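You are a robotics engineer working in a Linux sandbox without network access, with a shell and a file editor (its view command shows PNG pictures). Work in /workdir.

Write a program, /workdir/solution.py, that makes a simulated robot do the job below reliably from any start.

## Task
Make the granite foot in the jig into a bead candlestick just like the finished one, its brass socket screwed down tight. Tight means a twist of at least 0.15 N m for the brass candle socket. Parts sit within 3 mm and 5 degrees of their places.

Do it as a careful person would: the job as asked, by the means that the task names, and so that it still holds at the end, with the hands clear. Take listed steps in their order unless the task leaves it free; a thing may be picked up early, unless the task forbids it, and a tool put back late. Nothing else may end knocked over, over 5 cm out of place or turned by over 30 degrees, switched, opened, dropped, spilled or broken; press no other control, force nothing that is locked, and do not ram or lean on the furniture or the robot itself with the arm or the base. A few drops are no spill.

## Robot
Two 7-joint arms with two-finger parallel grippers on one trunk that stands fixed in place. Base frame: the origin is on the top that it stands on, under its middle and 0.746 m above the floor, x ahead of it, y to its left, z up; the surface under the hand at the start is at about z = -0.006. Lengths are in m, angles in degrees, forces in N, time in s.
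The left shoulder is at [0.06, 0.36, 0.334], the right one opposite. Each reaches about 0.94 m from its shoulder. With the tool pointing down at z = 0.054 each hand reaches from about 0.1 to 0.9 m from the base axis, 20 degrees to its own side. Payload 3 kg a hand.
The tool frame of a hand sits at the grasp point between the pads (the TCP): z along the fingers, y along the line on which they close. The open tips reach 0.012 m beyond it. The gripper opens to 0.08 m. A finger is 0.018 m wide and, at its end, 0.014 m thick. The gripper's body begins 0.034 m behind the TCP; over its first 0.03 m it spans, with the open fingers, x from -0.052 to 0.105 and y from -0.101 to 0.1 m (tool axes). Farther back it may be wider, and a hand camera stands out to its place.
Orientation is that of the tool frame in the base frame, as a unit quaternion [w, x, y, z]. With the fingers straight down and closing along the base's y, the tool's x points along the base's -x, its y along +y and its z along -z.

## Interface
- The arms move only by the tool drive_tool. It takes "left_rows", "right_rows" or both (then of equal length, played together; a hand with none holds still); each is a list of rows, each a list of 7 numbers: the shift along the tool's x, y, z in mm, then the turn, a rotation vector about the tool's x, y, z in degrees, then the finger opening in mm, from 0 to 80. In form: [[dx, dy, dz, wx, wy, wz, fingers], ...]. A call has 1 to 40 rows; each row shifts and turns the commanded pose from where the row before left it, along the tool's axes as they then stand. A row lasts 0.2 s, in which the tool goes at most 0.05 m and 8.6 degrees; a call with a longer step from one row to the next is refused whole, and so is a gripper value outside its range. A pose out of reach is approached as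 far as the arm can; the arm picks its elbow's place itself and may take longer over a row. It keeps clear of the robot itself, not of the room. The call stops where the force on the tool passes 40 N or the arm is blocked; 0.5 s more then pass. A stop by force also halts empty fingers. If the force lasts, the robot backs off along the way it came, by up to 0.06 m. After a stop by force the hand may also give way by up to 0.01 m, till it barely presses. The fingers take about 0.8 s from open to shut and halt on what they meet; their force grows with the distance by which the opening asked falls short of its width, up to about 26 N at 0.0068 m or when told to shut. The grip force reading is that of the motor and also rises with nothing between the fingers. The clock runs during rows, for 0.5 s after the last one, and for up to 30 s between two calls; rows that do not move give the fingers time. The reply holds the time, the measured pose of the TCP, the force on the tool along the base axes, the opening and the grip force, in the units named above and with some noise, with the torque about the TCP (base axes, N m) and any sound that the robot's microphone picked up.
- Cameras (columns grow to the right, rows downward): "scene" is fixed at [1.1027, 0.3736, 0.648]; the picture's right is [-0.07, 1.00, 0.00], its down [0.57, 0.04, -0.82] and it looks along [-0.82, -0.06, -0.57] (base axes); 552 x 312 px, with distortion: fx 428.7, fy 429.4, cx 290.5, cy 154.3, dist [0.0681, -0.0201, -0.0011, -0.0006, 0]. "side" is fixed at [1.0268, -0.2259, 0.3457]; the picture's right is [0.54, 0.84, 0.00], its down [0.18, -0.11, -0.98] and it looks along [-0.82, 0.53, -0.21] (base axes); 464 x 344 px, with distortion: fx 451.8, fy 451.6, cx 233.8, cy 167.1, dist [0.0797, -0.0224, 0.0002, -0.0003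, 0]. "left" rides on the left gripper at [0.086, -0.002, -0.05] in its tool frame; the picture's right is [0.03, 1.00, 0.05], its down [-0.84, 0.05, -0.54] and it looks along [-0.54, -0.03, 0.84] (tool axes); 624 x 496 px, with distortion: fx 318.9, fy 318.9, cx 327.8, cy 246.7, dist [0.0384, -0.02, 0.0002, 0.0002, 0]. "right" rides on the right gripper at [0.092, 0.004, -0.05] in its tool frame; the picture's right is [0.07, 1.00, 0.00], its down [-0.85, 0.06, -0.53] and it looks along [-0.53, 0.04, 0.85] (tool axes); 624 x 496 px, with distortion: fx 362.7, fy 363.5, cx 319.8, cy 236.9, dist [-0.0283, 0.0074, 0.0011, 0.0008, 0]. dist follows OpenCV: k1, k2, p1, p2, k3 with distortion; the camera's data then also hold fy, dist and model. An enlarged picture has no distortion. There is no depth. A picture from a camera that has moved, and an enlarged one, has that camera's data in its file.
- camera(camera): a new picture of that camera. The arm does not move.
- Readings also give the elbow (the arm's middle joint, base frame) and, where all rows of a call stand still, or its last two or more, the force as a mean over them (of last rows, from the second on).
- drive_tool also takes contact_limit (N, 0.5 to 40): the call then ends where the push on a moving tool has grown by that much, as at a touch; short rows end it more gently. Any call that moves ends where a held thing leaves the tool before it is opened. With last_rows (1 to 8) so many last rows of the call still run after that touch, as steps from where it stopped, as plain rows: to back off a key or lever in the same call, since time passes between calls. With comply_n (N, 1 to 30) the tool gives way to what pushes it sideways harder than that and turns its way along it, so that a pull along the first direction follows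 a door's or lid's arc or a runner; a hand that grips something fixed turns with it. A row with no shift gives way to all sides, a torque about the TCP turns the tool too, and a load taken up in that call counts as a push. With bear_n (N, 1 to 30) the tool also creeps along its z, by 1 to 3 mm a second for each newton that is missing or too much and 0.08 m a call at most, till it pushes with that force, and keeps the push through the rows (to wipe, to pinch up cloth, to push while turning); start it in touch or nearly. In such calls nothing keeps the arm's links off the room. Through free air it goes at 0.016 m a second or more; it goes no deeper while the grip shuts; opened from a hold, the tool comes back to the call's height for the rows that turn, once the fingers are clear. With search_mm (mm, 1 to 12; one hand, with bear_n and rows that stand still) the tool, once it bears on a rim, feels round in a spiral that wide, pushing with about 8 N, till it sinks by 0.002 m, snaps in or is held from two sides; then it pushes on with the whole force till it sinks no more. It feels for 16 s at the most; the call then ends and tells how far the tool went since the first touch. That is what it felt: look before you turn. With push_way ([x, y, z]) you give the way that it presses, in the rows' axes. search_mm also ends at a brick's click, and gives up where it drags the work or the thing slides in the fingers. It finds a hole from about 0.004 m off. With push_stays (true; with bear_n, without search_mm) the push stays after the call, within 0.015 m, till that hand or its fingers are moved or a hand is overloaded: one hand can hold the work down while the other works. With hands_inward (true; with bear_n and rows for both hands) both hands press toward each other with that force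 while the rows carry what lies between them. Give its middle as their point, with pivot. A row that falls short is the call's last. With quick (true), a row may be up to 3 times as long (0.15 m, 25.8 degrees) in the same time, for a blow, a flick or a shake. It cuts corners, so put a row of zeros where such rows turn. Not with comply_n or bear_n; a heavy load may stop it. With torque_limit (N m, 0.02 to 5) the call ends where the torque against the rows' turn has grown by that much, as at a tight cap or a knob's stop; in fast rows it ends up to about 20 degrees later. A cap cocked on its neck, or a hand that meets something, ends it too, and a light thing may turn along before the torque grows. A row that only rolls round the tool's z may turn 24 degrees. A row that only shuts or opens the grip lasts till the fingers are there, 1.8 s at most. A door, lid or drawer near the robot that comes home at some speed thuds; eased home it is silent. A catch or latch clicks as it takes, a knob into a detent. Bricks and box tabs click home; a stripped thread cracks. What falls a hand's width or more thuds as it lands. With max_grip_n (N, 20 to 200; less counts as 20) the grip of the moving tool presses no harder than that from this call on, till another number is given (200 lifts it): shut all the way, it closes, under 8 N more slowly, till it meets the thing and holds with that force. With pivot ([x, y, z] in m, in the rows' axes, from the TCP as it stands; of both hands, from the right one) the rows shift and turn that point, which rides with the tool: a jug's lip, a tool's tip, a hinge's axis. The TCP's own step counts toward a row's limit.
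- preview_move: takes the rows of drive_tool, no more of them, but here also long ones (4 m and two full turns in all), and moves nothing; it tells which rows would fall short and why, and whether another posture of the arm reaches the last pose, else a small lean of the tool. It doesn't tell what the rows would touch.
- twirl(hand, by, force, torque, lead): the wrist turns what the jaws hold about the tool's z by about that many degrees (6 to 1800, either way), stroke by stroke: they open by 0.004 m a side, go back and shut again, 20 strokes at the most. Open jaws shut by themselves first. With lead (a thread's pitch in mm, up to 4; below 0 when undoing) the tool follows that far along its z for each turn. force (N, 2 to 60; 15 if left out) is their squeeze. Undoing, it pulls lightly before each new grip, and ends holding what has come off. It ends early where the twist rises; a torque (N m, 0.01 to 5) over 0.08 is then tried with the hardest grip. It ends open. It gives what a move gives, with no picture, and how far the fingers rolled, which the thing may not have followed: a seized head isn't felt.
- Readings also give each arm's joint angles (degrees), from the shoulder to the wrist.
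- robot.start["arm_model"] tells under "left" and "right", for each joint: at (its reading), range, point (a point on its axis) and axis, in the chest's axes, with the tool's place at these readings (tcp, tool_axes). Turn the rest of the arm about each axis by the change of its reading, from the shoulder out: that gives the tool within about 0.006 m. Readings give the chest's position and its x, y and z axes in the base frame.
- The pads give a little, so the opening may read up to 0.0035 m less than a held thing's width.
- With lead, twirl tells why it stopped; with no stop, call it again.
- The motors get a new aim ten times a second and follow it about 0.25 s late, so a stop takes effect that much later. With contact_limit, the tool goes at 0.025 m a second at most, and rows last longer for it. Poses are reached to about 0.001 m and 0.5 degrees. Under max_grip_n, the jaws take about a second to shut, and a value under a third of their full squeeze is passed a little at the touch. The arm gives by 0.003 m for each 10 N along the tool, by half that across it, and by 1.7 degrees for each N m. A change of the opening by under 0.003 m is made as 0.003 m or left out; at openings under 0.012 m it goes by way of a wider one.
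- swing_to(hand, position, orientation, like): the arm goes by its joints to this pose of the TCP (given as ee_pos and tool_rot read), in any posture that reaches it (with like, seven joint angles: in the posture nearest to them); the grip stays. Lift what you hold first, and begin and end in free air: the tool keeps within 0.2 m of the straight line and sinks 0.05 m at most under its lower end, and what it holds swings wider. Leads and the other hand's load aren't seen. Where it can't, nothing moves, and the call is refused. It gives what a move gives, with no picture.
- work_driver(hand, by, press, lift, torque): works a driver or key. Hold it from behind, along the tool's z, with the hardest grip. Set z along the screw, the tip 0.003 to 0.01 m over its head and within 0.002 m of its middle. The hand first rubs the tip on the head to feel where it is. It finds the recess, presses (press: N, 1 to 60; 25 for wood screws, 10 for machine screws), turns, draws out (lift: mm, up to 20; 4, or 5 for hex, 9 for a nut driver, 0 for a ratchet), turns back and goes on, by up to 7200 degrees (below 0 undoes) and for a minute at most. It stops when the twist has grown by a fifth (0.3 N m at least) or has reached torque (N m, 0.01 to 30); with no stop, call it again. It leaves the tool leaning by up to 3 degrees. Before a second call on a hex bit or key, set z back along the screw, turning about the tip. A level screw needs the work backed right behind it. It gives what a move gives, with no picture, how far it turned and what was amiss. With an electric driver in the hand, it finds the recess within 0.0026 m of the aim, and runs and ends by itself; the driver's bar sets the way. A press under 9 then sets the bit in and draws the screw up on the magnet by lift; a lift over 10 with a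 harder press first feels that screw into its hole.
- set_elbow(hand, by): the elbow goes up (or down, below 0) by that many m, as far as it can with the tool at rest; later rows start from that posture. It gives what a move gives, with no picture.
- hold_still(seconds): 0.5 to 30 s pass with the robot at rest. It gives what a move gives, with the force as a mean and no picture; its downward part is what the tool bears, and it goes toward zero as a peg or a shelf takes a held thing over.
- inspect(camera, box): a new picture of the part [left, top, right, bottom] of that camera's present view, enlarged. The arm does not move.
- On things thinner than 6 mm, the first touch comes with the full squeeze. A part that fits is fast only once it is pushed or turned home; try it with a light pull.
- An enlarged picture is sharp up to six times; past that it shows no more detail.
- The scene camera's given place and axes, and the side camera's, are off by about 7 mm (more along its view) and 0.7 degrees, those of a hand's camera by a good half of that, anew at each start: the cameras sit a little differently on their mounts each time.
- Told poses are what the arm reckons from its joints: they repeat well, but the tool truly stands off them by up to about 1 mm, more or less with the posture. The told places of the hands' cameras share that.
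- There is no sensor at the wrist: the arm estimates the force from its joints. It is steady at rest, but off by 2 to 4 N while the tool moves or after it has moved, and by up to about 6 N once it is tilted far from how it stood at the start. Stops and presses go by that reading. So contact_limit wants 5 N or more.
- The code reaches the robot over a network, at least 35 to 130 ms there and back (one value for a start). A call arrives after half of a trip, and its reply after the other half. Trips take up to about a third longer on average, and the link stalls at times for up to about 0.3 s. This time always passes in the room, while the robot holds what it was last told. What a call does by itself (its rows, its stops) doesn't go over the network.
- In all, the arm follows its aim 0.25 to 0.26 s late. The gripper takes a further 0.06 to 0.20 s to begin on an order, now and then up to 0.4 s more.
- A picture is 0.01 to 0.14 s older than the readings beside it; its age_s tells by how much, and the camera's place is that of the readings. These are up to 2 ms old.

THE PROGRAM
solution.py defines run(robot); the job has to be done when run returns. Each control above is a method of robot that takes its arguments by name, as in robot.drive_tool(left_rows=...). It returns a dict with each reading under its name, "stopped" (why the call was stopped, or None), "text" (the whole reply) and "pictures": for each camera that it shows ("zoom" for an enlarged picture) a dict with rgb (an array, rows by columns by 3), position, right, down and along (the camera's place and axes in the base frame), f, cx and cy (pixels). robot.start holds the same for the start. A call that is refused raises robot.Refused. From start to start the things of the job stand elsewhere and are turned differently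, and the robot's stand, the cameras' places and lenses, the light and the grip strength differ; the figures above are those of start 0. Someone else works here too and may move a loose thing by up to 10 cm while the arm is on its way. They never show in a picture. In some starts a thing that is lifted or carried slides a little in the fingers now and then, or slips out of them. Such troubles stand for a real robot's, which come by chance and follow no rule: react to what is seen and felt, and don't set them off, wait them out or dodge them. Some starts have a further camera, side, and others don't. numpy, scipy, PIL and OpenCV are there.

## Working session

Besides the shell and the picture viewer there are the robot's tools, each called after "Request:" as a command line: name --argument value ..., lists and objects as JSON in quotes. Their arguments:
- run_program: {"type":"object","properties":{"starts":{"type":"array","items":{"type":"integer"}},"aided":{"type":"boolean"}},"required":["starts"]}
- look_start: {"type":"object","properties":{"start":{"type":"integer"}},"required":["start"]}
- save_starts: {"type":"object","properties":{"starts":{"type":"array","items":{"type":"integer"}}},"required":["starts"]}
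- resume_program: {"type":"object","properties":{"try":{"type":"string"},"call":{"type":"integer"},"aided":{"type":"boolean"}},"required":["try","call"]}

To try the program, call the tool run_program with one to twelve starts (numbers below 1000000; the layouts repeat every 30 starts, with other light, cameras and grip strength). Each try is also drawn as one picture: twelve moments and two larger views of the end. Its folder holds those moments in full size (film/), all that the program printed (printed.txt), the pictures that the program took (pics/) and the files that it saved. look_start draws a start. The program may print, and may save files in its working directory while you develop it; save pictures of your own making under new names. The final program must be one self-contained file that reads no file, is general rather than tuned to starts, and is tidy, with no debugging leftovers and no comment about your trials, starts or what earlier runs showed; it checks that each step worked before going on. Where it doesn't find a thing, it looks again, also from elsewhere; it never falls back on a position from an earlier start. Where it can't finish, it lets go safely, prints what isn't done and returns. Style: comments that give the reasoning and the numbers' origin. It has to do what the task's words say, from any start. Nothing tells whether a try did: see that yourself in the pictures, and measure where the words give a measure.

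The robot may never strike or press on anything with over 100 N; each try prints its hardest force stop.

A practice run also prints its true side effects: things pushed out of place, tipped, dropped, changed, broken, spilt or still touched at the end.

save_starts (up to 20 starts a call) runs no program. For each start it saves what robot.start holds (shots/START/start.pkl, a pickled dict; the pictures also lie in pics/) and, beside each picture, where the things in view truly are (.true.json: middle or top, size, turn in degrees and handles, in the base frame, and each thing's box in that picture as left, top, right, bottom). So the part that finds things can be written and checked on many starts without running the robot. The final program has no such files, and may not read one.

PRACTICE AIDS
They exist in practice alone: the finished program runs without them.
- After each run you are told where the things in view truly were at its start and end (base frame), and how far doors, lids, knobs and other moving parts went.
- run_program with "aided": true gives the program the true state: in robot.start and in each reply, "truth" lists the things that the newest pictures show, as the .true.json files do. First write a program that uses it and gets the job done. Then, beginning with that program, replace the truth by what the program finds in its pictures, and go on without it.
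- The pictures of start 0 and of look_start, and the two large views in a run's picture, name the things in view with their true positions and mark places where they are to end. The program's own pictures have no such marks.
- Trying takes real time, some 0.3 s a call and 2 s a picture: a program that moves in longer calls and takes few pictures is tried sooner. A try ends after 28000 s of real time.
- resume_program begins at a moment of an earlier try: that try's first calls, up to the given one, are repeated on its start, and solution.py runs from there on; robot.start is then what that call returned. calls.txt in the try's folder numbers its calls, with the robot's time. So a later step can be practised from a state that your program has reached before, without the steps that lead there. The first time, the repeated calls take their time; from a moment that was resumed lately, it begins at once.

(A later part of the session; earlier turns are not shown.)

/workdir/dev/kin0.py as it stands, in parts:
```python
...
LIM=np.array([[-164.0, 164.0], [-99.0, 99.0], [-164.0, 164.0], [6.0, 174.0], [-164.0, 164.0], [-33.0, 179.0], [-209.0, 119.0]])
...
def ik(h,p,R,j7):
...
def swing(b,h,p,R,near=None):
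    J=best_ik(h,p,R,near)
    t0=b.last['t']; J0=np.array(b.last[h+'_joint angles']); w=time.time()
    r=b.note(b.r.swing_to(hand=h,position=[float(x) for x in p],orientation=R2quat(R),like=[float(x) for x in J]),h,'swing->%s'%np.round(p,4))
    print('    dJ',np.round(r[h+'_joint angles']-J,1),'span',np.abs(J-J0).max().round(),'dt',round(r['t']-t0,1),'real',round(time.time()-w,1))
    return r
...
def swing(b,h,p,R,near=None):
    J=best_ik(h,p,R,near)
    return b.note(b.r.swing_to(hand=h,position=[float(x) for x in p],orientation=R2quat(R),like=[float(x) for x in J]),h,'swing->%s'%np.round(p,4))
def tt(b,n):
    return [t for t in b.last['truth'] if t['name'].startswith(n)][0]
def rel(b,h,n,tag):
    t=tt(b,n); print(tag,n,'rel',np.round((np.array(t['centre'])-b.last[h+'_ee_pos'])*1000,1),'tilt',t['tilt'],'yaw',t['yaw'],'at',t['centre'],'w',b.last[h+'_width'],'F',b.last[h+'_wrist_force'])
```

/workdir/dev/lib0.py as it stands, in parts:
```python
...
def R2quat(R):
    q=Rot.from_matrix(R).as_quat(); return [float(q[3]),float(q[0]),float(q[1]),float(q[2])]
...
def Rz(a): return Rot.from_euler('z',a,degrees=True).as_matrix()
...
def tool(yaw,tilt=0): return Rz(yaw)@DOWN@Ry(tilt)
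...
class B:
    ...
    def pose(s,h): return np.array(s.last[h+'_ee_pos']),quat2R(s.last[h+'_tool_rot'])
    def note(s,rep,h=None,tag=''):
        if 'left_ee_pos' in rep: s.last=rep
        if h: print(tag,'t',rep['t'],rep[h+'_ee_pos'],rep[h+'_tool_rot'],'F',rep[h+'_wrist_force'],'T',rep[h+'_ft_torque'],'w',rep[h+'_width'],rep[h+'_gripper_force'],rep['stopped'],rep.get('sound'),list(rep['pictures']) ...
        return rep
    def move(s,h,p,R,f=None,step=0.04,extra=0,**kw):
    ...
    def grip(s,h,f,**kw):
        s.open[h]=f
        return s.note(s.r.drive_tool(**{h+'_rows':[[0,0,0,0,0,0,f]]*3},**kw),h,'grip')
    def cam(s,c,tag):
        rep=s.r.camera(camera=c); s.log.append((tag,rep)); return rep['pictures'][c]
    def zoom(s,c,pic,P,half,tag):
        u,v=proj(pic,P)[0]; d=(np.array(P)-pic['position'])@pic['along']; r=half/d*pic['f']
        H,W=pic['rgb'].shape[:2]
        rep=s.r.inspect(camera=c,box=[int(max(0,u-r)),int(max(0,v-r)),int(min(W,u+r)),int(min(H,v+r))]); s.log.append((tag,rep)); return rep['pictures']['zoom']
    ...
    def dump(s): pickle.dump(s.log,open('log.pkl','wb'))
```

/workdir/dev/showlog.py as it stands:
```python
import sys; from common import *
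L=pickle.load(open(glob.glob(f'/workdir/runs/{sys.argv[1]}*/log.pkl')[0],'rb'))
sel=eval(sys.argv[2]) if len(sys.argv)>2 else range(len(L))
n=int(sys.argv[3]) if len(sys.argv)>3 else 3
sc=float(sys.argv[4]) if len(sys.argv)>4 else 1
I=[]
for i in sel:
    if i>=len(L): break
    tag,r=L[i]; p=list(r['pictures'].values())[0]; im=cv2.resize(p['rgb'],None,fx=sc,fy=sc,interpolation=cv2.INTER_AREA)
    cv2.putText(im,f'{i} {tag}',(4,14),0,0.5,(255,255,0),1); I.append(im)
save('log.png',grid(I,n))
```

View /workdir/view/log.png

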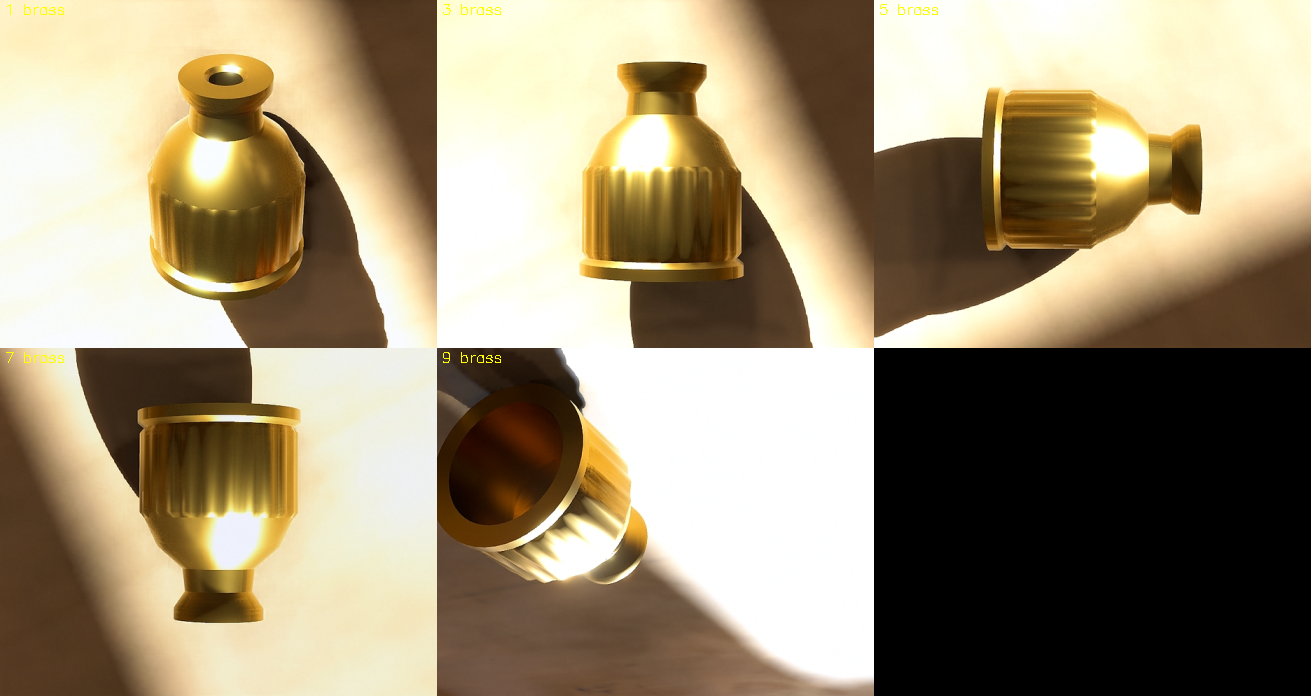

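```bash
cd /workdir && cat dev/lib0.py dev/kin0.py > solution.py; cat >> solution.py <<'E'
def run(robot):
    b=B(robot); h='right'; b.open[h]=45; n='brass'
    def st(tag):
        rel(b,h,n,tag); print('      z',tt(b,n)['foot_top_z'],'pan',tt(b,'enamel')['centre'],tt(b,'enamel')['tilt'],'foot',tt(b,'granite')['centre'],tt(b,'granite')['tilt'],tt(b,'granite')['yaw'],'T',b.last[h+'_ft_torque'])
    try:
      po=b.cam('left','obs')
      C=np.array([0.443,-0.246,0.006]); R=tool(-30,45); g=C+Rz(-30)@[0.008,0,0.003]
      swing(b,h,g+[0,0,0.04],R)
      b.move(h,g,R,extra=1,contact_limit=8); b.grip(h,0); b.move(h,g+[0,0,0.24],R); rel(b,h,n,'lift')
      rod=np.array([0.2803,-0.0133,0.153]); R2=tool(57,-45)
      foot=R.T@(C+Rz(-30)@[-0.018,0,0]-g)
      swing(b,h,rod+[0,0,0.08]-R2@foot,R2); st('above')
      b.move(h,rod+[0,0,0.006]-R2@foot,R2,extra=1); b.move(h,rod+[0,0,0.005]-R2@foot,R2,extra=1); st('above')
      p=b.cam(h,'s'); b.zoom(h,p,rod+[0,0,0.015],0.035,n); b.log[-1][1]['pose']=b.last
      b.zoom('left',po,rod+[0,0,0.01],0.04,'above')
      b.move(h,rod+[0,0,-0.008]-R2@foot,R2,step=0.002,contact_limit=6); st('down')
      p=b.cam(h,'s'); b.zoom(h,p,rod+[0,0,0.01],0.035,n)
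      b.grip(h,45); st('open')
      b.note(robot.hold_still(seconds=2)); st('wait')
      b.zoom(h,p,rod+[0,0,0.01],0.035,n)
      b.move(h,b.pose(h)[0]+[0,0,0.05],R2); R=tool(30,0); swing(b,h,rod+[0,0,0.08],R); st('over')
      t=tt(b,n); g=np.array([*t['centre'][:2],t['foot_top_z'][1]-0.009])
      b.move(h,g,R,contact_limit=6); st('around')
      for k in range(3):
        r=b.note(robot.twirl(hand=h,by=360 if k==0 else 1800,force=15,torque=0.2,lead=0.8),h,'twirl'); st('twirl')
        print([l for l in r['text'].split('\n') if not l.startswith(('left_','right_','chest'))])
        p=b.cam(h,'s'); b.zoom(h,p,rod+[0,0,0.01],0.035,n)
    finally:
        b.dump()
E
```

```text
(no output)
```

Request:
resume_program --try "007_start20" --call 110 --aided true

```text
start 20: the program crashed; ended at 159 s after 6 calls; force stops 0; side effects: cs cup is still touched; picture: runs/009_start20/film.png
truly, at the start (base frame, m): teal clay bead middle [0.368, 0.123, 0.004], turned 103.0 degrees; cream clay bead middle [0.328, -0.12, 0.001], turned -61.0 degrees; red clay bead middle [0.201, -0.161, 0.006], turned -37.0 degrees; yellow clay bead middle [0.403, 0.057, 0.002], turned 47.0 degrees; blue clay bead middle [0.282, 0.206, 0.002], turned 173.0 degrees; enamel drip pan middle [0.428, -0.033, -0.003], turned 124.0 degrees; brass candle socket middle [0.478, -0.154, 0.006], turned -135.0 degrees; sample sign middle [0.549, 0.155, 0.01], turned -26.0 degrees; finished candlestick middle [0.561, -0.022, 0.078], turned -90.0 degrees; purple clay bead middle [0.301, 0.29, 0.004], turned -64.0 degrees; green clay bead middle [0.267, 0.14, 0.006], turned -141.0 degrees; granite foot middle [0.281, -0.013, 0.077], turned -92.0 degrees
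truly, at the end (base frame, m): teal clay bead middle [0.28, -0.014, 0.039], turned 75.0 degrees; cream clay bead middle [0.281, -0.013, 0.061], turned -112.0 degrees; red clay bead middle [0.28, -0.013, 0.085], turned -65.0 degrees; yellow clay bead middle [0.28, -0.013, 0.11], turned -33.0 degrees; blue clay bead middle [0.28, -0.013, 0.131], turned 143.0 degrees; enamel drip pan middle [0.28, -0.013, 0.147], turned 65.0 degrees; brass candle socket middle [0.443, -0.246, 0.246], turned -119.0 degrees; finished candlestick middle [0.561, -0.022, 0.078], turned -90.0 degrees; purple clay bead middle [0.301, 0.29, 0.004], turned -64.0 degrees; granite foot middle [0.28, -0.013, 0.077], turned -92.0 degrees; swift leaflet middle [0.562, 0.634, 0.128], turned 174.0 degrees; letter o block middle [0.36, -0.571, 0.013], turned -87.0 degrees; green clay bead middle [0.267, 0.14, 0.006], turned -141.0 degrees; letter y block middle [0.285, -0.568, 0.003], turned -92.0 degrees
lift brass rel [-6.7  3.8 -3.6] tilt 90 yaw -120.0 at [0.443, -0.246, 0.246] w 0.0274 F [0.2, 1.8, -2.7]
Traceback (most recent call last):
  File "solution.py", line 132, in run
    swing(b,h,rod+[0,0,0.08]-R2@foot,R2); st('above')
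    ~~~~~^^^^^^^^^^^^^^^^^^^^^^^^^^^^^^^
  File "solution.py", line 116, in swing
    return b.note(b.r.swing_to(hand=h,position=[float(x) for x in p],orientation=R2quat(R),like=[float(x) for x in J]),h,'swing->%s'%np.round(p,4))
                  ~~~~~~~~~~~~^^^^^^^^^^^^^^^^^^^^^^^^^^^^^^^^^^^^^^^^^^^^^^^^^^^^^^^^^^^^^^^^^^^^^^^^^^^^^^^^^^^^^^^^
Refused: it found no way there; nothing moved
```

```bash
cd /workdir; sed -E "s/\{'stopped': .stopped in row [0-9]+ \(right hand\): the force on the tool changed by.*/CONTACT/" runs/009_start20/printed.txt | cut -c1-400 | head -24; cd dev; python3 showlog.py 009 "[2,3,5,6,8,12]" 3 0.7
```

```text
lift brass rel [-6.7  3.8 -3.6] tilt 90 yaw -120.0 at [0.443, -0.246, 0.246] w 0.0274 F [0.2, 1.8, -2.7]
Traceback (most recent call last):
  File "solution.py", line 132, in run
    swing(b,h,rod+[0,0,0.08]-R2@foot,R2); st('above')
    ~~~~~^^^^^^^^^^^^^^^^^^^^^^^^^^^^^^^
  File "solution.py", line 116, in swing
    return b.note(b.r.swing_to(hand=h,position=[float(x) for x in p],orientation=R2quat(R),like=[float(x) for x in J]),h,'swing->%s'%np.round(p,4))
                  ~~~~~~~~~~~~^^^^^^^^^^^^^^^^^^^^^^^^^^^^^^^^^^^^^^^^^^^^^^^^^^^^^^^^^^^^^^^^^^^^^^^^^^^^^^^^^^^^^^^^
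Refused: it found no way there; nothing movedTraceback (most recent call last):
  File "/workdir/dev/showlog.py", line 11, in <module>
    save('log.png',grid(I,n))
                   ~~~~^^^^^
  File "/workdir/dev/common.py", line 12, in grid
    h=max(i.shape[0] for i in imgs); w=max(i.shape[1] for i in imgs)
ValueError: max() iterable argument is empty
```

View /workdir/view/log.png

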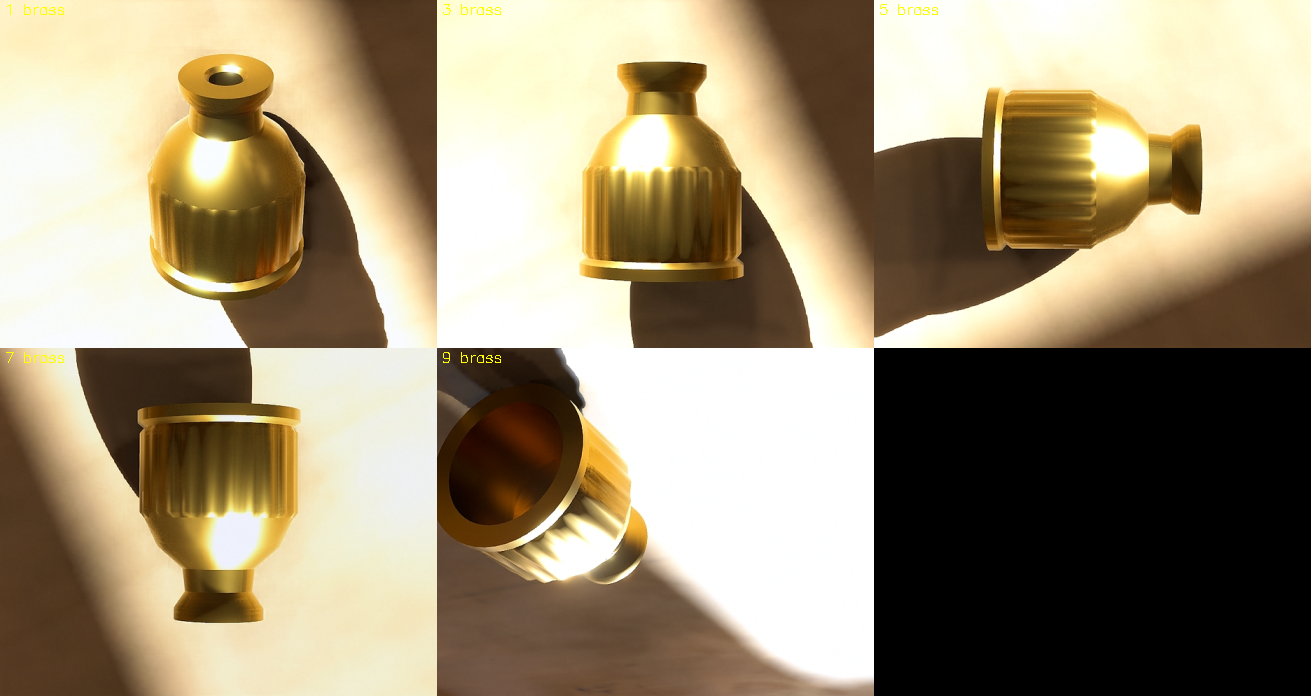

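```bash
cd /workdir && sed -i 's/R2=tool(57,-45)/R2=tool(140,-45)/; s/swing(b,h,rod+\[0,0,0.08\]-R2@foot,R2); st/print(b.last[h+"_joint angles"],best_ik(h,rod+[0,0,0.08]-R2@foot,R2)); swing(b,h,rod+[0,0,0.08]-R2@foot,R2); st/' solution.py
```

```text
(no output)
```

Request:
resume_program --try "007_start20" --call 110 --aided true

```text
start 20: the program ran to its end; ended at 329 s after 29 calls; force stops 0; side effects: the hand isn't clear of cs pan; picture: runs/010_start20/film.png
truly, at the start (base frame, m): teal clay bead middle [0.368, 0.123, 0.004], turned 103.0 degrees; cream clay bead middle [0.328, -0.12, 0.001], turned -61.0 degrees; red clay bead middle [0.201, -0.161, 0.006], turned -37.0 degrees; yellow clay bead middle [0.403, 0.057, 0.002], turned 47.0 degrees; blue clay bead middle [0.282, 0.206, 0.002], turned 173.0 degrees; enamel drip pan middle [0.428, -0.033, -0.003], turned 124.0 degrees; brass candle socket middle [0.478, -0.154, 0.006], turned -135.0 degrees; sample sign middle [0.549, 0.155, 0.01], turned -26.0 degrees; finished candlestick middle [0.561, -0.022, 0.078], turned -90.0 degrees; purple clay bead middle [0.301, 0.29, 0.004], turned -64.0 degrees; green clay bead middle [0.267, 0.14, 0.006], turned -141.0 degrees; granite foot middle [0.281, -0.013, 0.077], turned -92.0 degrees
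truly, at the end (base frame, m): teal clay bead middle [0.281, -0.013, 0.039], turned 76.0 degrees; cream clay bead middle [0.281, -0.013, 0.061], turned -110.0 degrees; red clay bead middle [0.281, -0.013, 0.085], turned -64.0 degrees; yellow clay bead middle [0.28, -0.013, 0.11], turned -32.0 degrees; blue clay bead middle [0.28, -0.013, 0.131], turned 145.0 degrees; enamel drip pan middle [0.28, -0.013, 0.147], turned 66.0 degrees; brass candle socket middle [0.281, -0.013, 0.163], turned 123.0 degrees; granite foot middle [0.281, -0.013, 0.077], turned -91.0 degrees; green clay bead middle [0.267, 0.14, 0.006], turned -141.0 degrees; finished candlestick middle [0.561, -0.022, 0.078], turned -90.0 degrees; purple clay bead middle [0.301, 0.29, 0.004], turned -64.0 degrees; sample sign middle [0.549, 0.155, 0.01], turned -26.0 degrees; swift leaflet middle [0.562, 0.634, 0.128], turned 174.0 degrees
long as the tool got", 'stopped in row 7 (right hand)': "the force on the tool changed by as much as was asked; the commanded pose now lies on the row's line, as far along as the tool got"}
down brass rel [-3.1  2.6 -7.8] tilt 0 yaw -29.0 at [0.28, -0.013, 0.167] w 0.0272 F [1.1, 0.9, 0.5]
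      z [0.149, 0.186] pan [0.28, -0.013, 0.147] 0 foot [0.28, -0.013, 0.077] 0 -92.0 T [-0.2, -0.04, 0.0]
open brass rel [-2.2  3.1 -8. ] tilt 0 yaw -29.0 at [0.28, -0.013, 0.167] w 0.0452 F [0.7, 0.7, 0.7]
      z [0.149, 0.186] pan [0.28, -0.013, 0.147] 0 foot [0.28, -0.013, 0.077] 0 -92.0 T [-0.19, 0.0, 0.12]
wait brass rel [-2.2  3.1 -8. ] tilt 0 yaw -29.0 at [0.28, -0.013, 0.167] w 0.0452 F [0.7, 0.7, 0.6]
      z [0.149, 0.186] pan [0.28, -0.013, 0.147] 0 foot [0.28, -0.013, 0.077] 0 -92.0 T [-0.19, 0.0, 0.13]
over brass rel [ -0.9   0.5 -66.4] tilt 0 yaw -29.0 at [0.28, -0.013, 0.167] w 0.0452 F [-0.4, 0.2, -0.4]
      z [0.149, 0.186] pan [0.28, -0.013, 0.147] 0 foot [0.28, -0.013, 0.077] 0 -92.0 T [-0.06, -0.2, -0.18]
around brass rel [-0.1 -0.2 -9.8] tilt 0 yaw -29.0 at [0.28, -0.013, 0.167] w 0.0452 F [-0.5, 0.4, 0.4]
      z [0.149, 0.186] pan [0.28, -0.013, 0.147] 0 foot [0.28, -0.013, 0.077] 0 -92.0 T [-0.15, -0.13, 0.09]
   twirl 208.7 [0.281, -0.013, 0.1761] F [0.5, 0.9, 0.0] w 0.0426 {'fingers rolled': '360.0', 'strokes': '3'}
twirl brass rel [-1.   0.  -9.1] tilt 0 yaw -29.0 at [0.28, -0.013, 0.167] w 0.0426 F [0.5, 0.9, 0.0]
      z [0.149, 0.185] pan [0.28, -0.013, 0.147] 0 foot [0.28, -0.013, 0.077] 0 -93.0 T [-0.23, -0.2, -0.22]
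['t: 208.7', 'fingers rolled: 360.0', 'strokes: 3']
   twirl 271.0 [0.281, -0.0134, 0.1736] F [-0.1, 0.9, 0.6] w 0.0434 {'fingers rolled': '970.0', 'strokes': '6'}
twirl brass rel [ 0.   0.4 -8.6] tilt 0 yaw 83.0 at [0.281, -0.013, 0.165] w 0.0434 F [-0.1, 0.9, 0.6]
      z [0.146, 0.183] pan [0.28, -0.013, 0.148] 0 foot [0.281, -0.013, 0.077] 0 -94.0 T [-0.18, -0.12, -0.13]
['t: 271.0', 'fingers rolled: 970.0', 'strokes: 6']
   twirl 329.2 [0.2814, -0.0121, 0.1724] F [-0.6, 0.1, 1.1] w 0.043 {'stopped': 'the twist at the wrist rose to the torque asked for', 'fingers rolled': '660.0', 'strokes': '6'}
twirl brass rel [-0.4 -0.9 -9.4] tilt 0 yaw 123.0 at [0.281, -0.013, 0.163] w 0.043 F [-0.6, 0.1, 1.1]
      z [0.145, 0.181] pan [0.28, -0.013, 0.147] 0 foot [0.281, -0.013, 0.077] 0 -91.0 T [-0.02, -0.12, 0.12]
['t: 329.2', 'fingers rolled: 660.0', 'strokes: 6', 'stopped: the twist at the wrist rose to the torque asked for']
```

```bash
cd /workdir; sed -E "s/\{'stopped': .stopped in row [0-9]+ \(right hand\): the force on the tool changed by.*/CONTACT/" runs/010_start20/printed.txt | cut -c1-400 | head -24; cd dev; rm ../view/log.png; python3 showlog.py 010 "[2,3,5,6,8,12]" 3 0.7
```

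```text
lift brass rel [-5.9  3.4 -4.5] tilt 88 yaw -129.0 at [0.444, -0.247, 0.245] w 0.0272 F [0.2, 1.9, -2.4]
[5.5, 4.5, -1.5, 126.6, 23.5, 88.7, 24.6] [ 4.06611572e+01 -1.19178164e+01  9.41848570e-02  1.47207300e+02
  5.03765534e+01  6.50128001e+01 -1.30000000e+02]
above brass rel [-3.4  2.5 -7.9] tilt 2 yaw -29.0 at [0.279, -0.013, 0.251] w 0.0272 F [0.4, 0.9, -1.1]
      z [0.233, 0.27] pan [0.28, -0.013, 0.147] 0 foot [0.28, -0.013, 0.077] 0 -92.0 T [-0.26, 0.18, 0.11]
above brass rel [-2.8  2.9 -7.6] tilt 2 yaw -28.0 at [0.28, -0.012, 0.176] w 0.0272 F [-0.2, 0.5, -1.0]
      z [0.158, 0.195] pan [0.28, -0.013, 0.147] 0 foot [0.28, -0.013, 0.077] 0 -92.0 T [-0.2, 0.02, 0.03]
   move->[ 0.2826 -0.0152  0.171 ] 167.4 [0.2831, -0.0156, 0.1748] F [1.1, 0.9, 0.5] w 0.0272 CONTACT
down brass rel [-3.1  2.6 -7.8] tilt 0 yaw -29.0 at [0.28, -0.013, 0.167] w 0.0272 F [1.1, 0.9, 0.5]
      z [0.149, 0.186] pan [0.28, -0.013, 0.147] 0 foot [0.28, -0.013, 0.077] 0 -92.0 T [-0.2, -0.04, 0.0]
open brass rel [-2.2  3.1 -8. ] tilt 0 yaw -29.0 at [0.28, -0.013, 0.167] w 0.0452 F [0.7, 0.7, 0.7]
      z [0.149, 0.186] pan [0.28, -0.013, 0.147] 0 foot [0.28, -0.013, 0.077] 0 -92.0 T [-0.19, 0.0, 0.12]
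wait brass rel [-2.2  3.1 -8. ] tilt 0 yaw -29.0 at [0.28, -0.013, 0.167] w 0.0452 F [0.7, 0.7, 0.6]
      z [0.149, 0.186] pan [0.28, -0.013, 0.147] 0 foot [0.28, -0.013, 0.077] 0 -92.0 T [-0.19, 0.0, 0.13]
over brass rel [ -0.9   0.5 -66.4] tilt 0 yaw -29.0 at [0.28, -0.013, 0.167] w 0.0452 F [-0.4, 0.2, -0.4]
      z [0.149, 0.186] pan [0.28, -0.013, 0.147] 0 foot [0.28, -0.013, 0.077] 0 -92.0 T [-0.06, -0.2, -0.18]
around brass rel [-0.1 -0.2 -9.8] tilt 0 yaw -29.0 at [0.28, -0.013, 0.167] w 0.0452 F [-0.5, 0.4, 0.4]
      z [0.149, 0.186] pan [0.28, -0.013, 0.147] 0 foot [0.28, -0.013, 0.077] 0 -92.0 T [-0.15, -0.13, 0.09]
   twirl 208.7 [0.281, -0.013, 0.1761] F [0.5, 0.9, 0.0] w 0.0426 {'fingers rolled': '360.0', 'strokes': '3'}
twirl brass rel [-1.   0.  -9.1] tilt 0 yaw -29.0 at [0.28, -0.013, 0.167] w 0.0426 F [0.5, 0.9, 0.0]
      z [0.149, 0.185] pan [0.28, -0.013, 0.147] 0 foot [0.28, -0.013, 0.077] 0 -93.0 T [-0.23, -0.2, -0.22]
['t: 208.7', 'fingers rolled: 360.0', 'strokes: 3']
   twirl 271.0 [0.281, -0.0134, 0.1736] F [-0.1, 0.9, 0.6] w 0.0434 {'fingers rolled': '970.0', 'strokes': '6'}
twirl brass rel [ 0.   0.4 -8.6] tilt 0 yaw 83.0 at [0.281, -0.013, 0.165] w 0.0434 F [-0.1, 0.9, 0.6]
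```

View /workdir/view/log.png

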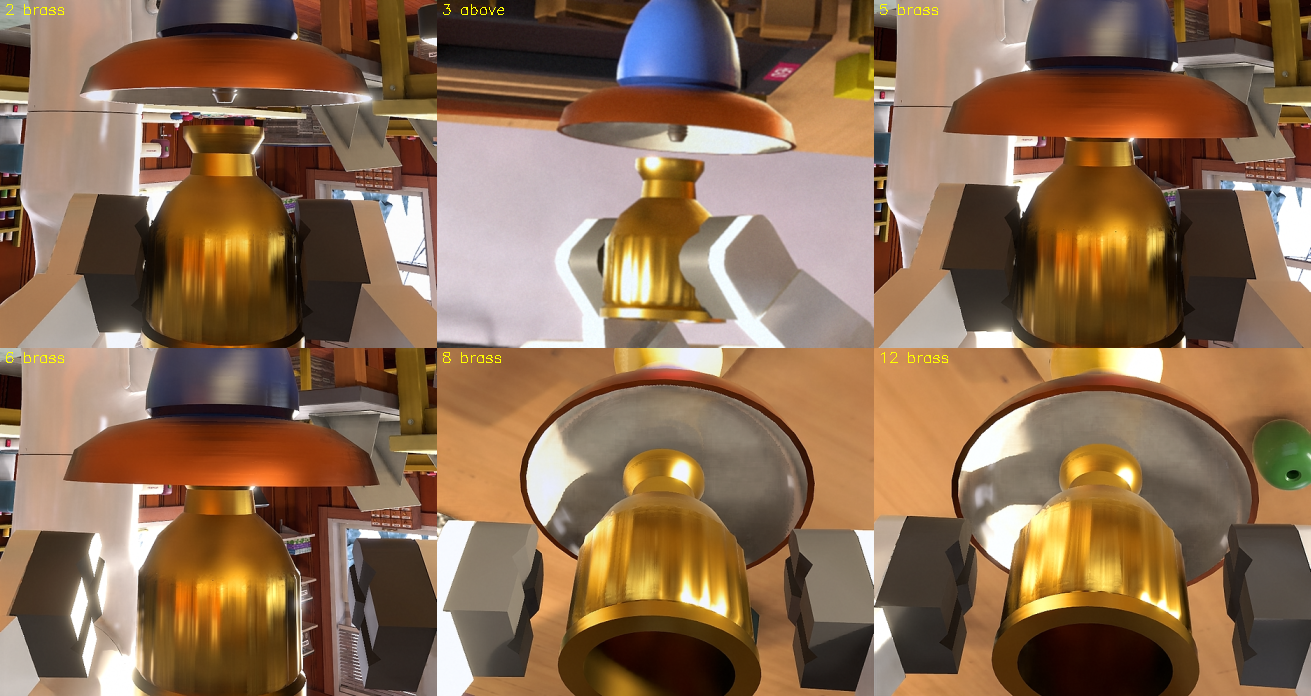

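```bash
cd /workdir
tail -2 runs/010_start20/calls.txt; cat dev/lib0.py dev/kin0.py > solution.py; cat >> solution.py <<'E'
def run(robot):
    b=B(robot); h='right'; b.open[h]=45; n='brass'
    def st(tag):
        print(tag,'yaw',tt(b,n)['yaw'],tt(b,n)['foot_top_z'],'foot',tt(b,'granite')['centre'],tt(b,'granite')['tilt'],tt(b,'granite')['yaw'],'T',b.last[h+'_ft_torque'])
    try:
      b.note(robot.hold_still(seconds=0.5)); st('start')
      for tq in (0.15,0.2,0.25,0.3,0.35,0.4,0.5,0.7):
        r=b.note(robot.twirl(hand=h,by=120,force=15,torque=tq,lead=0.8),h,'twirl'); st(tq)
      b.move(h,b.pose(h)[0]+[0,0,0.15],b.pose(h)[1])
      # elbow drift
      for p,R in (([0.45,-0.36,0.3],tool(0,0)),([0.28,-0.4,0.3],tool(90,0))):
        J=ik(h,np.array(p),R,np.arange(-205,116,1.)); J=J[np.all((J>LIM[:,0]+6)&(J<LIM[:,1]-6),1)]
        J=J[np.argmin(np.abs(J[:,4]-(50 if p[0]>0.3 else 80))+0.1*np.abs(J[:,0]))]
        try: b.note(robot.swing_to(hand=h,position=p,orientation=R2quat(R),like=list(map(float,J))))
        except robot.Refused as e: print(e,J.round()); continue
        print(J.round(),b.last[h+'_joint angles'],b.last[h+'_elbow'])
        for dz,ex in ((0,10),(-0.1,0),(0,0),(-0.1,0),(0,0)):
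            b.move(h,np.array(p)+[0,0,dz],R,step=0.005,extra=ex); print('   ',dz,b.last[h+'_joint angles'],b.last[h+'_elbow'])
      h='left'
      for p,R in (([0.0,0.0,0.05],tool(-90,0)),([0.0,0.0,0.05],tool(90,0)),([0.0,0.0,0.05],tool(0,0)),([0,0,0.3],tool(0,0))):
        p0=np.array([0.4,0.36,0.3]); swing(b,h,p0,R)
        for off in ([0.15,0,0],):
          rows=[[*(R.T@(np.array(p)+off-p0)*1000),0,0,0,40],[*(R.T@(-np.array(off))*1000),0,0,0,40]]
          print(p,R[:,0],robot.preview_move(left_rows=[list(map(float,r)) for r in rows])['text'])
    finally:
        b.dump()
E
```

```text
138 329.2 s camera
139 329.3 s inspect
```

Request:
resume_program --try "010_start20" --call 139 --aided true

```text
start 20: the program ran to its end; ended at 498 s after 25 calls; force stops 0; side effects: none; picture: runs/011_start20/film.png
truly, at the start (base frame, m): teal clay bead middle [0.368, 0.123, 0.004], turned 103.0 degrees; cream clay bead middle [0.328, -0.12, 0.001], turned -61.0 degrees; red clay bead middle [0.201, -0.161, 0.006], turned -37.0 degrees; yellow clay bead middle [0.403, 0.057, 0.002], turned 47.0 degrees; blue clay bead middle [0.282, 0.206, 0.002], turned 173.0 degrees; enamel drip pan middle [0.428, -0.033, -0.003], turned 124.0 degrees; brass candle socket middle [0.478, -0.154, 0.006], turned -135.0 degrees; sample sign middle [0.549, 0.155, 0.01], turned -26.0 degrees; finished candlestick middle [0.561, -0.022, 0.078], turned -90.0 degrees; purple clay bead middle [0.301, 0.29, 0.004], turned -64.0 degrees; green clay bead middle [0.267, 0.14, 0.006], turned -141.0 degrees; granite foot middle [0.281, -0.013, 0.077], turned -92.0 degrees
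truly, at the end (base frame, m): teal clay bead middle [0.281, -0.013, 0.039], turned 74.0 degrees; cream clay bead middle [0.281, -0.013, 0.061], turned -113.0 degrees; red clay bead middle [0.281, -0.013, 0.085], turned -66.0 degrees; yellow clay bead middle [0.28, -0.013, 0.11], turned -35.0 degrees; blue clay bead middle [0.28, -0.013, 0.131], turned 142.0 degrees; enamel drip pan middle [0.28, -0.013, 0.147], turned 63.0 degrees; brass candle socket middle [0.281, -0.013, 0.163], turned 89.0 degrees; purple clay bead middle [0.301, 0.29, 0.004], turned -64.0 degrees; letter o block middle [0.36, -0.571, 0.013], turned -87.0 degrees; sample sign middle [0.549, 0.155, 0.01], turned -26.0 degrees; green clay bead middle [0.267, 0.14, 0.006], turned -141.0 degrees; swift leaflet middle [0.562, 0.634, 0.128], turned 174.0 degrees; letter y block middle [0.285, -0.568, 0.003], turned -92.0 degrees; letter s block middle [0.357, -0.64, 0.003], turned -93.0 degrees; letter d block middle [0.467, -0.657, 0.003], turned -72.0 degrees; finished candlestick middle [0.561, -0.022, 0.078], turned -90.0 degrees
 foot [0.281, -0.013, 0.077] 0 -91.0 T [-0.15, -0.08, -0.03]
   twirl 406.1 [0.2841, -0.01, 0.1708] F [0.4, 1.3, -0.1] w 0.0431 {'stopped': 'the twist at the wrist rose to the torque asked for', 'fingers rolled': '105.0', 'strokes': '3'}
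0.35 yaw 106.0 [0.145, 0.181] foot [0.281, -0.013, 0.077] 0 -92.0 T [-0.26, -0.08, -0.03]
   twirl 422.5 [0.2821, -0.0149, 0.1722] F [-0.4, -0.3, 0.4] w 0.0422 {'stopped': 'the twist at the wrist rose to the torque asked for', 'fingers rolled': '54.0', 'strokes': '2'}
0.4 yaw 92.0 [0.145, 0.181] foot [0.28, -0.013, 0.077] 0 -92.0 T [-0.11, -0.24, -0.17]
   twirl 439.0 [0.2827, -0.0133, 0.1726] F [-0.3, 1.5, 0.0] w 0.0424 {'fingers rolled': '120.0', 'strokes': '2'}
0.5 yaw 90.0 [0.145, 0.181] foot [0.281, -0.013, 0.077] 0 -93.0 T [-0.37, -0.19, -0.13]
   twirl 460.5 [0.2844, -0.0133, 0.1724] F [1.2, 0.6, 0.7] w 0.0424 {'fingers rolled': '120.0', 'strokes': '2'}
0.7 yaw 89.0 [0.145, 0.181] foot [0.281, -0.013, 0.077] 0 -93.0 T [-0.11, 0.03, -0.13]
[-71. -58.  61. 146.  50.  78. -40.] [-68.2, -54.7, 60.3, 146.0, 47.3, 75.3, -37.9] [0.0401, -0.1161, 0.5498]
    0 [-68.3, -54.5, 60.5, 145.7, 46.8, 75.5, -38.1] [0.04, -0.1159, 0.5509]
    -0.1 [-72.7, -49.4, 76.1, 151.9, 57.5, 60.5, -40.9] [0.0691, -0.1191, 0.5549]
    0 [-68.1, -54.5, 60.2, 146.1, 47.1, 75.2, -38.0] [0.0401, -0.1172, 0.5511]
    -0.1 [-72.6, -48.7, 75.8, 151.9, 57.2, 60.4, -41.3] [0.0692, -0.122, 0.558]
    0 [-67.7, -54.7, 60.1, 146.3, 47.1, 75.0, -37.8] [0.037, -0.116, 0.5499]
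it found no way there; nothing moved [ -68.  -93.   46.  168.   47.  101. -149.]
[0.0, 0.0, 0.05] [-2.22044605e-16  1.00000000e+00  0.00000000e+00] left hand would fall short: row 2 (row 2: the arm would meet the robot's body; short by 0.15 m and 0.0 degrees; no clear posture reaches the last pose from here)
[0.0, 0.0, 0.05] [-2.22044605e-16 -1.00000000e+00  0.00000000e+00] left hand would fall short: row 1, 2 (row 1: the arm would meet the robot's body; short by 0.011 m and 0.0 degrees; no clear posture reaches the last pose from here)
[0.0, 0.0, 0.05] [-1.  0.  0.] left hand would fall short: row 2 (row 2: the arm would meet the robot's body; short by 0.15 m and 0.0 degrees; no clear posture reaches the last pose from here)
[0, 0, 0.3] [-1.  0.  0.] left hand would fall short: row 2 (row 2: the arm would meet the other arm; short by 0.119 m and 0.0 degrees; no clear posture reaches the last pose from here; it does with the tool turned by [-30.0, 0.0, 0.0] degrees about the base axes)
```

```bash
cd /workdir; cut -c1-250 runs/011_start20/printed.txt | head -26
```

```text
start yaw 127.0 [0.145, 0.181] foot [0.281, -0.013, 0.077] 0 -91.0 T [0.0, -0.14, 0.13]
   twirl 342.5 [0.2806, -0.0132, 0.1694] F [-0.6, 0.2, 0.1] w 0.0434 {'stopped': 'the twist at the wrist rose to the torque asked for', 'fingers rolled': '2.0', 'strokes': '2'}
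0.15 yaw 115.0 [0.145, 0.181] foot [0.281, -0.013, 0.077] 0 -91.0 T [-0.18, -0.06, 0.01]
   twirl 354.5 [0.2808, -0.0128, 0.1692] F [-1.1, 0.6, 0.9] w 0.043 {'stopped': 'the twist at the wrist rose to the torque asked for', 'fingers rolled': '2.0', 'strokes': '2'}
0.2 yaw 115.0 [0.145, 0.181] foot [0.281, -0.013, 0.077] 0 -91.0 T [-0.23, -0.29, -0.13]
   twirl 367.5 [0.281, -0.0127, 0.169] F [0.0, -0.1, 0.3] w 0.0437 {'stopped': 'the twist at the wrist rose to the torque asked for', 'fingers rolled': '8.0', 'strokes': '2'}
0.25 yaw 114.0 [0.145, 0.181] foot [0.281, -0.013, 0.077] 0 -92.0 T [-0.14, -0.13, -0.04]
   twirl 380.6 [0.2812, -0.0127, 0.1689] F [-0.3, 0.8, -0.1] w 0.043 {'stopped': 'the twist at the wrist rose to the torque asked for', 'fingers rolled': '12.0', 'strokes': '2'}
0.3 yaw 115.0 [0.145, 0.181] foot [0.281, -0.013, 0.077] 0 -91.0 T [-0.15, -0.08, -0.03]
   twirl 406.1 [0.2841, -0.01, 0.1708] F [0.4, 1.3, -0.1] w 0.0431 {'stopped': 'the twist at the wrist rose to the torque asked for', 'fingers rolled': '105.0', 'strokes': '3'}
0.35 yaw 106.0 [0.145, 0.181] foot [0.281, -0.013, 0.077] 0 -92.0 T [-0.26, -0.08, -0.03]
   twirl 422.5 [0.2821, -0.0149, 0.1722] F [-0.4, -0.3, 0.4] w 0.0422 {'stopped': 'the twist at the wrist rose to the torque asked for', 'fingers rolled': '54.0', 'strokes': '2'}
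0.4 yaw 92.0 [0.145, 0.181] foot [0.28, -0.013, 0.077] 0 -92.0 T [-0.11, -0.24, -0.17]
   twirl 439.0 [0.2827, -0.0133, 0.1726] F [-0.3, 1.5, 0.0] w 0.0424 {'fingers rolled': '120.0', 'strokes': '2'}
0.5 yaw 90.0 [0.145, 0.181] foot [0.281, -0.013, 0.077] 0 -93.0 T [-0.37, -0.19, -0.13]
   twirl 460.5 [0.2844, -0.0133, 0.1724] F [1.2, 0.6, 0.7] w 0.0424 {'fingers rolled': '120.0', 'strokes': '2'}
0.7 yaw 89.0 [0.145, 0.181] foot [0.281, -0.013, 0.077] 0 -93.0 T [-0.11, 0.03, -0.13]
[-71. -58.  61. 146.  50.  78. -40.] [-68.2, -54.7, 60.3, 146.0, 47.3, 75.3, -37.9] [0.0401, -0.1161, 0.5498]
    0 [-68.3, -54.5, 60.5, 145.7, 46.8, 75.5, -38.1] [0.04, -0.1159, 0.5509]
    -0.1 [-72.7, -49.4, 76.1, 151.9, 57.5, 60.5, -40.9] [0.0691, -0.1191, 0.5549]
    0 [-68.1, -54.5, 60.2, 146.1, 47.1, 75.2, -38.0] [0.0401, -0.1172, 0.5511]
    -0.1 [-72.6, -48.7, 75.8, 151.9, 57.2, 60.4, -41.3] [0.0692, -0.122, 0.558]
    0 [-67.7, -54.7, 60.1, 146.3, 47.1, 75.0, -37.8] [0.037, -0.116, 0.5499]
it found no way there; nothing moved [ -68.  -93.   46.  168.   47.  101. -149.]
[0.0, 0.0, 0.05] [-2.22044605e-16  1.00000000e+00  0.00000000e+00] left hand would fall short: row 2 (row 2: the arm would meet the robot's body; short by 0.15 m and 0.0 degrees; no clear posture reaches the last pose from here)
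[0.0, 0.0, 0.05] [-2.22044605e-16 -1.00000000e+00  0.00000000e+00] left hand would fall short: row 1, 2 (row 1: the arm would meet the robot's body; short by 0.011 m and 0.0 degrees; no clear posture reaches the last pose from here)
```

```bash
cd /workdir
cat dev/lib0.py dev/kin0.py > solution.py; cat >> solution.py <<'E'
def run(robot):
    b=B(robot)
    try:
      for h in ('right','left'):
        for w in (80,50,24):
            b.grip(h,w); b.grip(h,w); p=b.cam(h,'f')
            for sg in (-1,1):
                P,R=b.pose(h); b.zoom(h,p,P+R@[0.005,sg*(w/2000+0.007),0],0.018,f'{h} {w}'); b.log[-1][1]['pose']=b.last
      swing(b,'right',[0.35,-0.7,0.35],tool(-30,0))
      swing(b,'left',[0.45,0.45,0.35],tool(0,0))
      R=tool(-150,-50); swing(b,'left',[0.42,0.25,0.35],R)
      p=b.cam('left','mast')
      swing(b,'left',[0.45,0.45,0.35],tool(0,0))
      R=tool(-90,33); swing(b,'left',[0.3,0.05,0.35],R)
      swing(b,'left',[0.16,0.0,0.3],R)
      p=b.cam('left','mast')
      for c in ('scene','side'): b.cam(c,c)
    finally:
        b.dump()
E
```

```text
(no output)
```

Request:
run_program --starts '[7]'

```text
start 7: the program ran to its end; ended at 37 s after 40 calls; force stops 0; side effects: none; picture: runs/012_start7/film.png
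truly, at the start (base frame, m): teal clay bead middle [0.293, 0.085, 0.004], turned -38.0 degrees; cream clay bead middle [0.156, 0.103, 0.001], turned -21.0 degrees; red clay bead middle [0.474, -0.134, 0.005], turned -127.0 degrees; yellow clay bead middle [0.473, 0.077, 0.002], turned -8.0 degrees; blue clay bead middle [0.409, -0.18, 0.002], turned 76.0 degrees; enamel drip pan middle [0.318, 0.204, -0.004], turned 122.0 degrees; brass candle socket middle [0.115, -0.106, 0.005], turned 21.0 degrees; finished candlestick middle [0.558, -0.048, 0.085], turned -77.0 degrees; sample sign middle [0.571, 0.211, 0.011], turned -46.0 degrees; granite foot middle [0.283, -0.047, 0.08], turned -87.0 degrees; letter o block middle [0.424, -0.603, 0.002], turned -72.0 degrees; letter d block middle [0.536, -0.643, 0.003], turned -92.0 degrees; green clay bead middle [0.211, 0.101, 0.005], turned -56.0 degrees; purple clay bead middle [0.225, 0.208, 0.004], turned -129.0 degrees
truly, at the end (base frame, m): teal clay bead middle [0.293, 0.085, 0.004], turned -38.0 degrees; cream clay bead middle [0.156, 0.103, 0.001], turned -21.0 degrees; red clay bead middle [0.474, -0.134, 0.005], turned -127.0 degrees; yellow clay bead middle [0.473, 0.077, 0.002], turned -8.0 degrees; blue clay bead middle [0.409, -0.18, 0.002], turned 76.0 degrees; enamel drip pan middle [0.318, 0.204, -0.004], turned 122.0 degrees; brass candle socket middle [0.115, -0.106, 0.005], turned 21.0 degrees; green clay bead middle [0.211, 0.101, 0.005], turned -56.0 degrees; granite foot middle [0.283, -0.047, 0.08], turned -87.0 degrees; letter h block middle [0.334, -0.691, 0.001], turned -88.0 degrees; letter a block middle [0.344, -0.738, 0.003], turned -87.0 degrees; letter y block middle [0.337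, -0.6, 0.003], turned -87.0 degrees; letter d block middle [0.25, -0.679, 0.003], turned -82.0 degrees; letter s block middle [0.45, -0.689, 0.001], turned -68.0 degrees; letter d block middle [0.45, -0.756, 0.003], turned 121.0 degrees; purple clay bead middle [0.225, 0.208, 0.004], turned -129.0 degrees
```

```bash
cd /workdir/dev; python3 showlog.py 012 "[1,2,7,8,18,19]" 3 1
```

```text
(no output)
```

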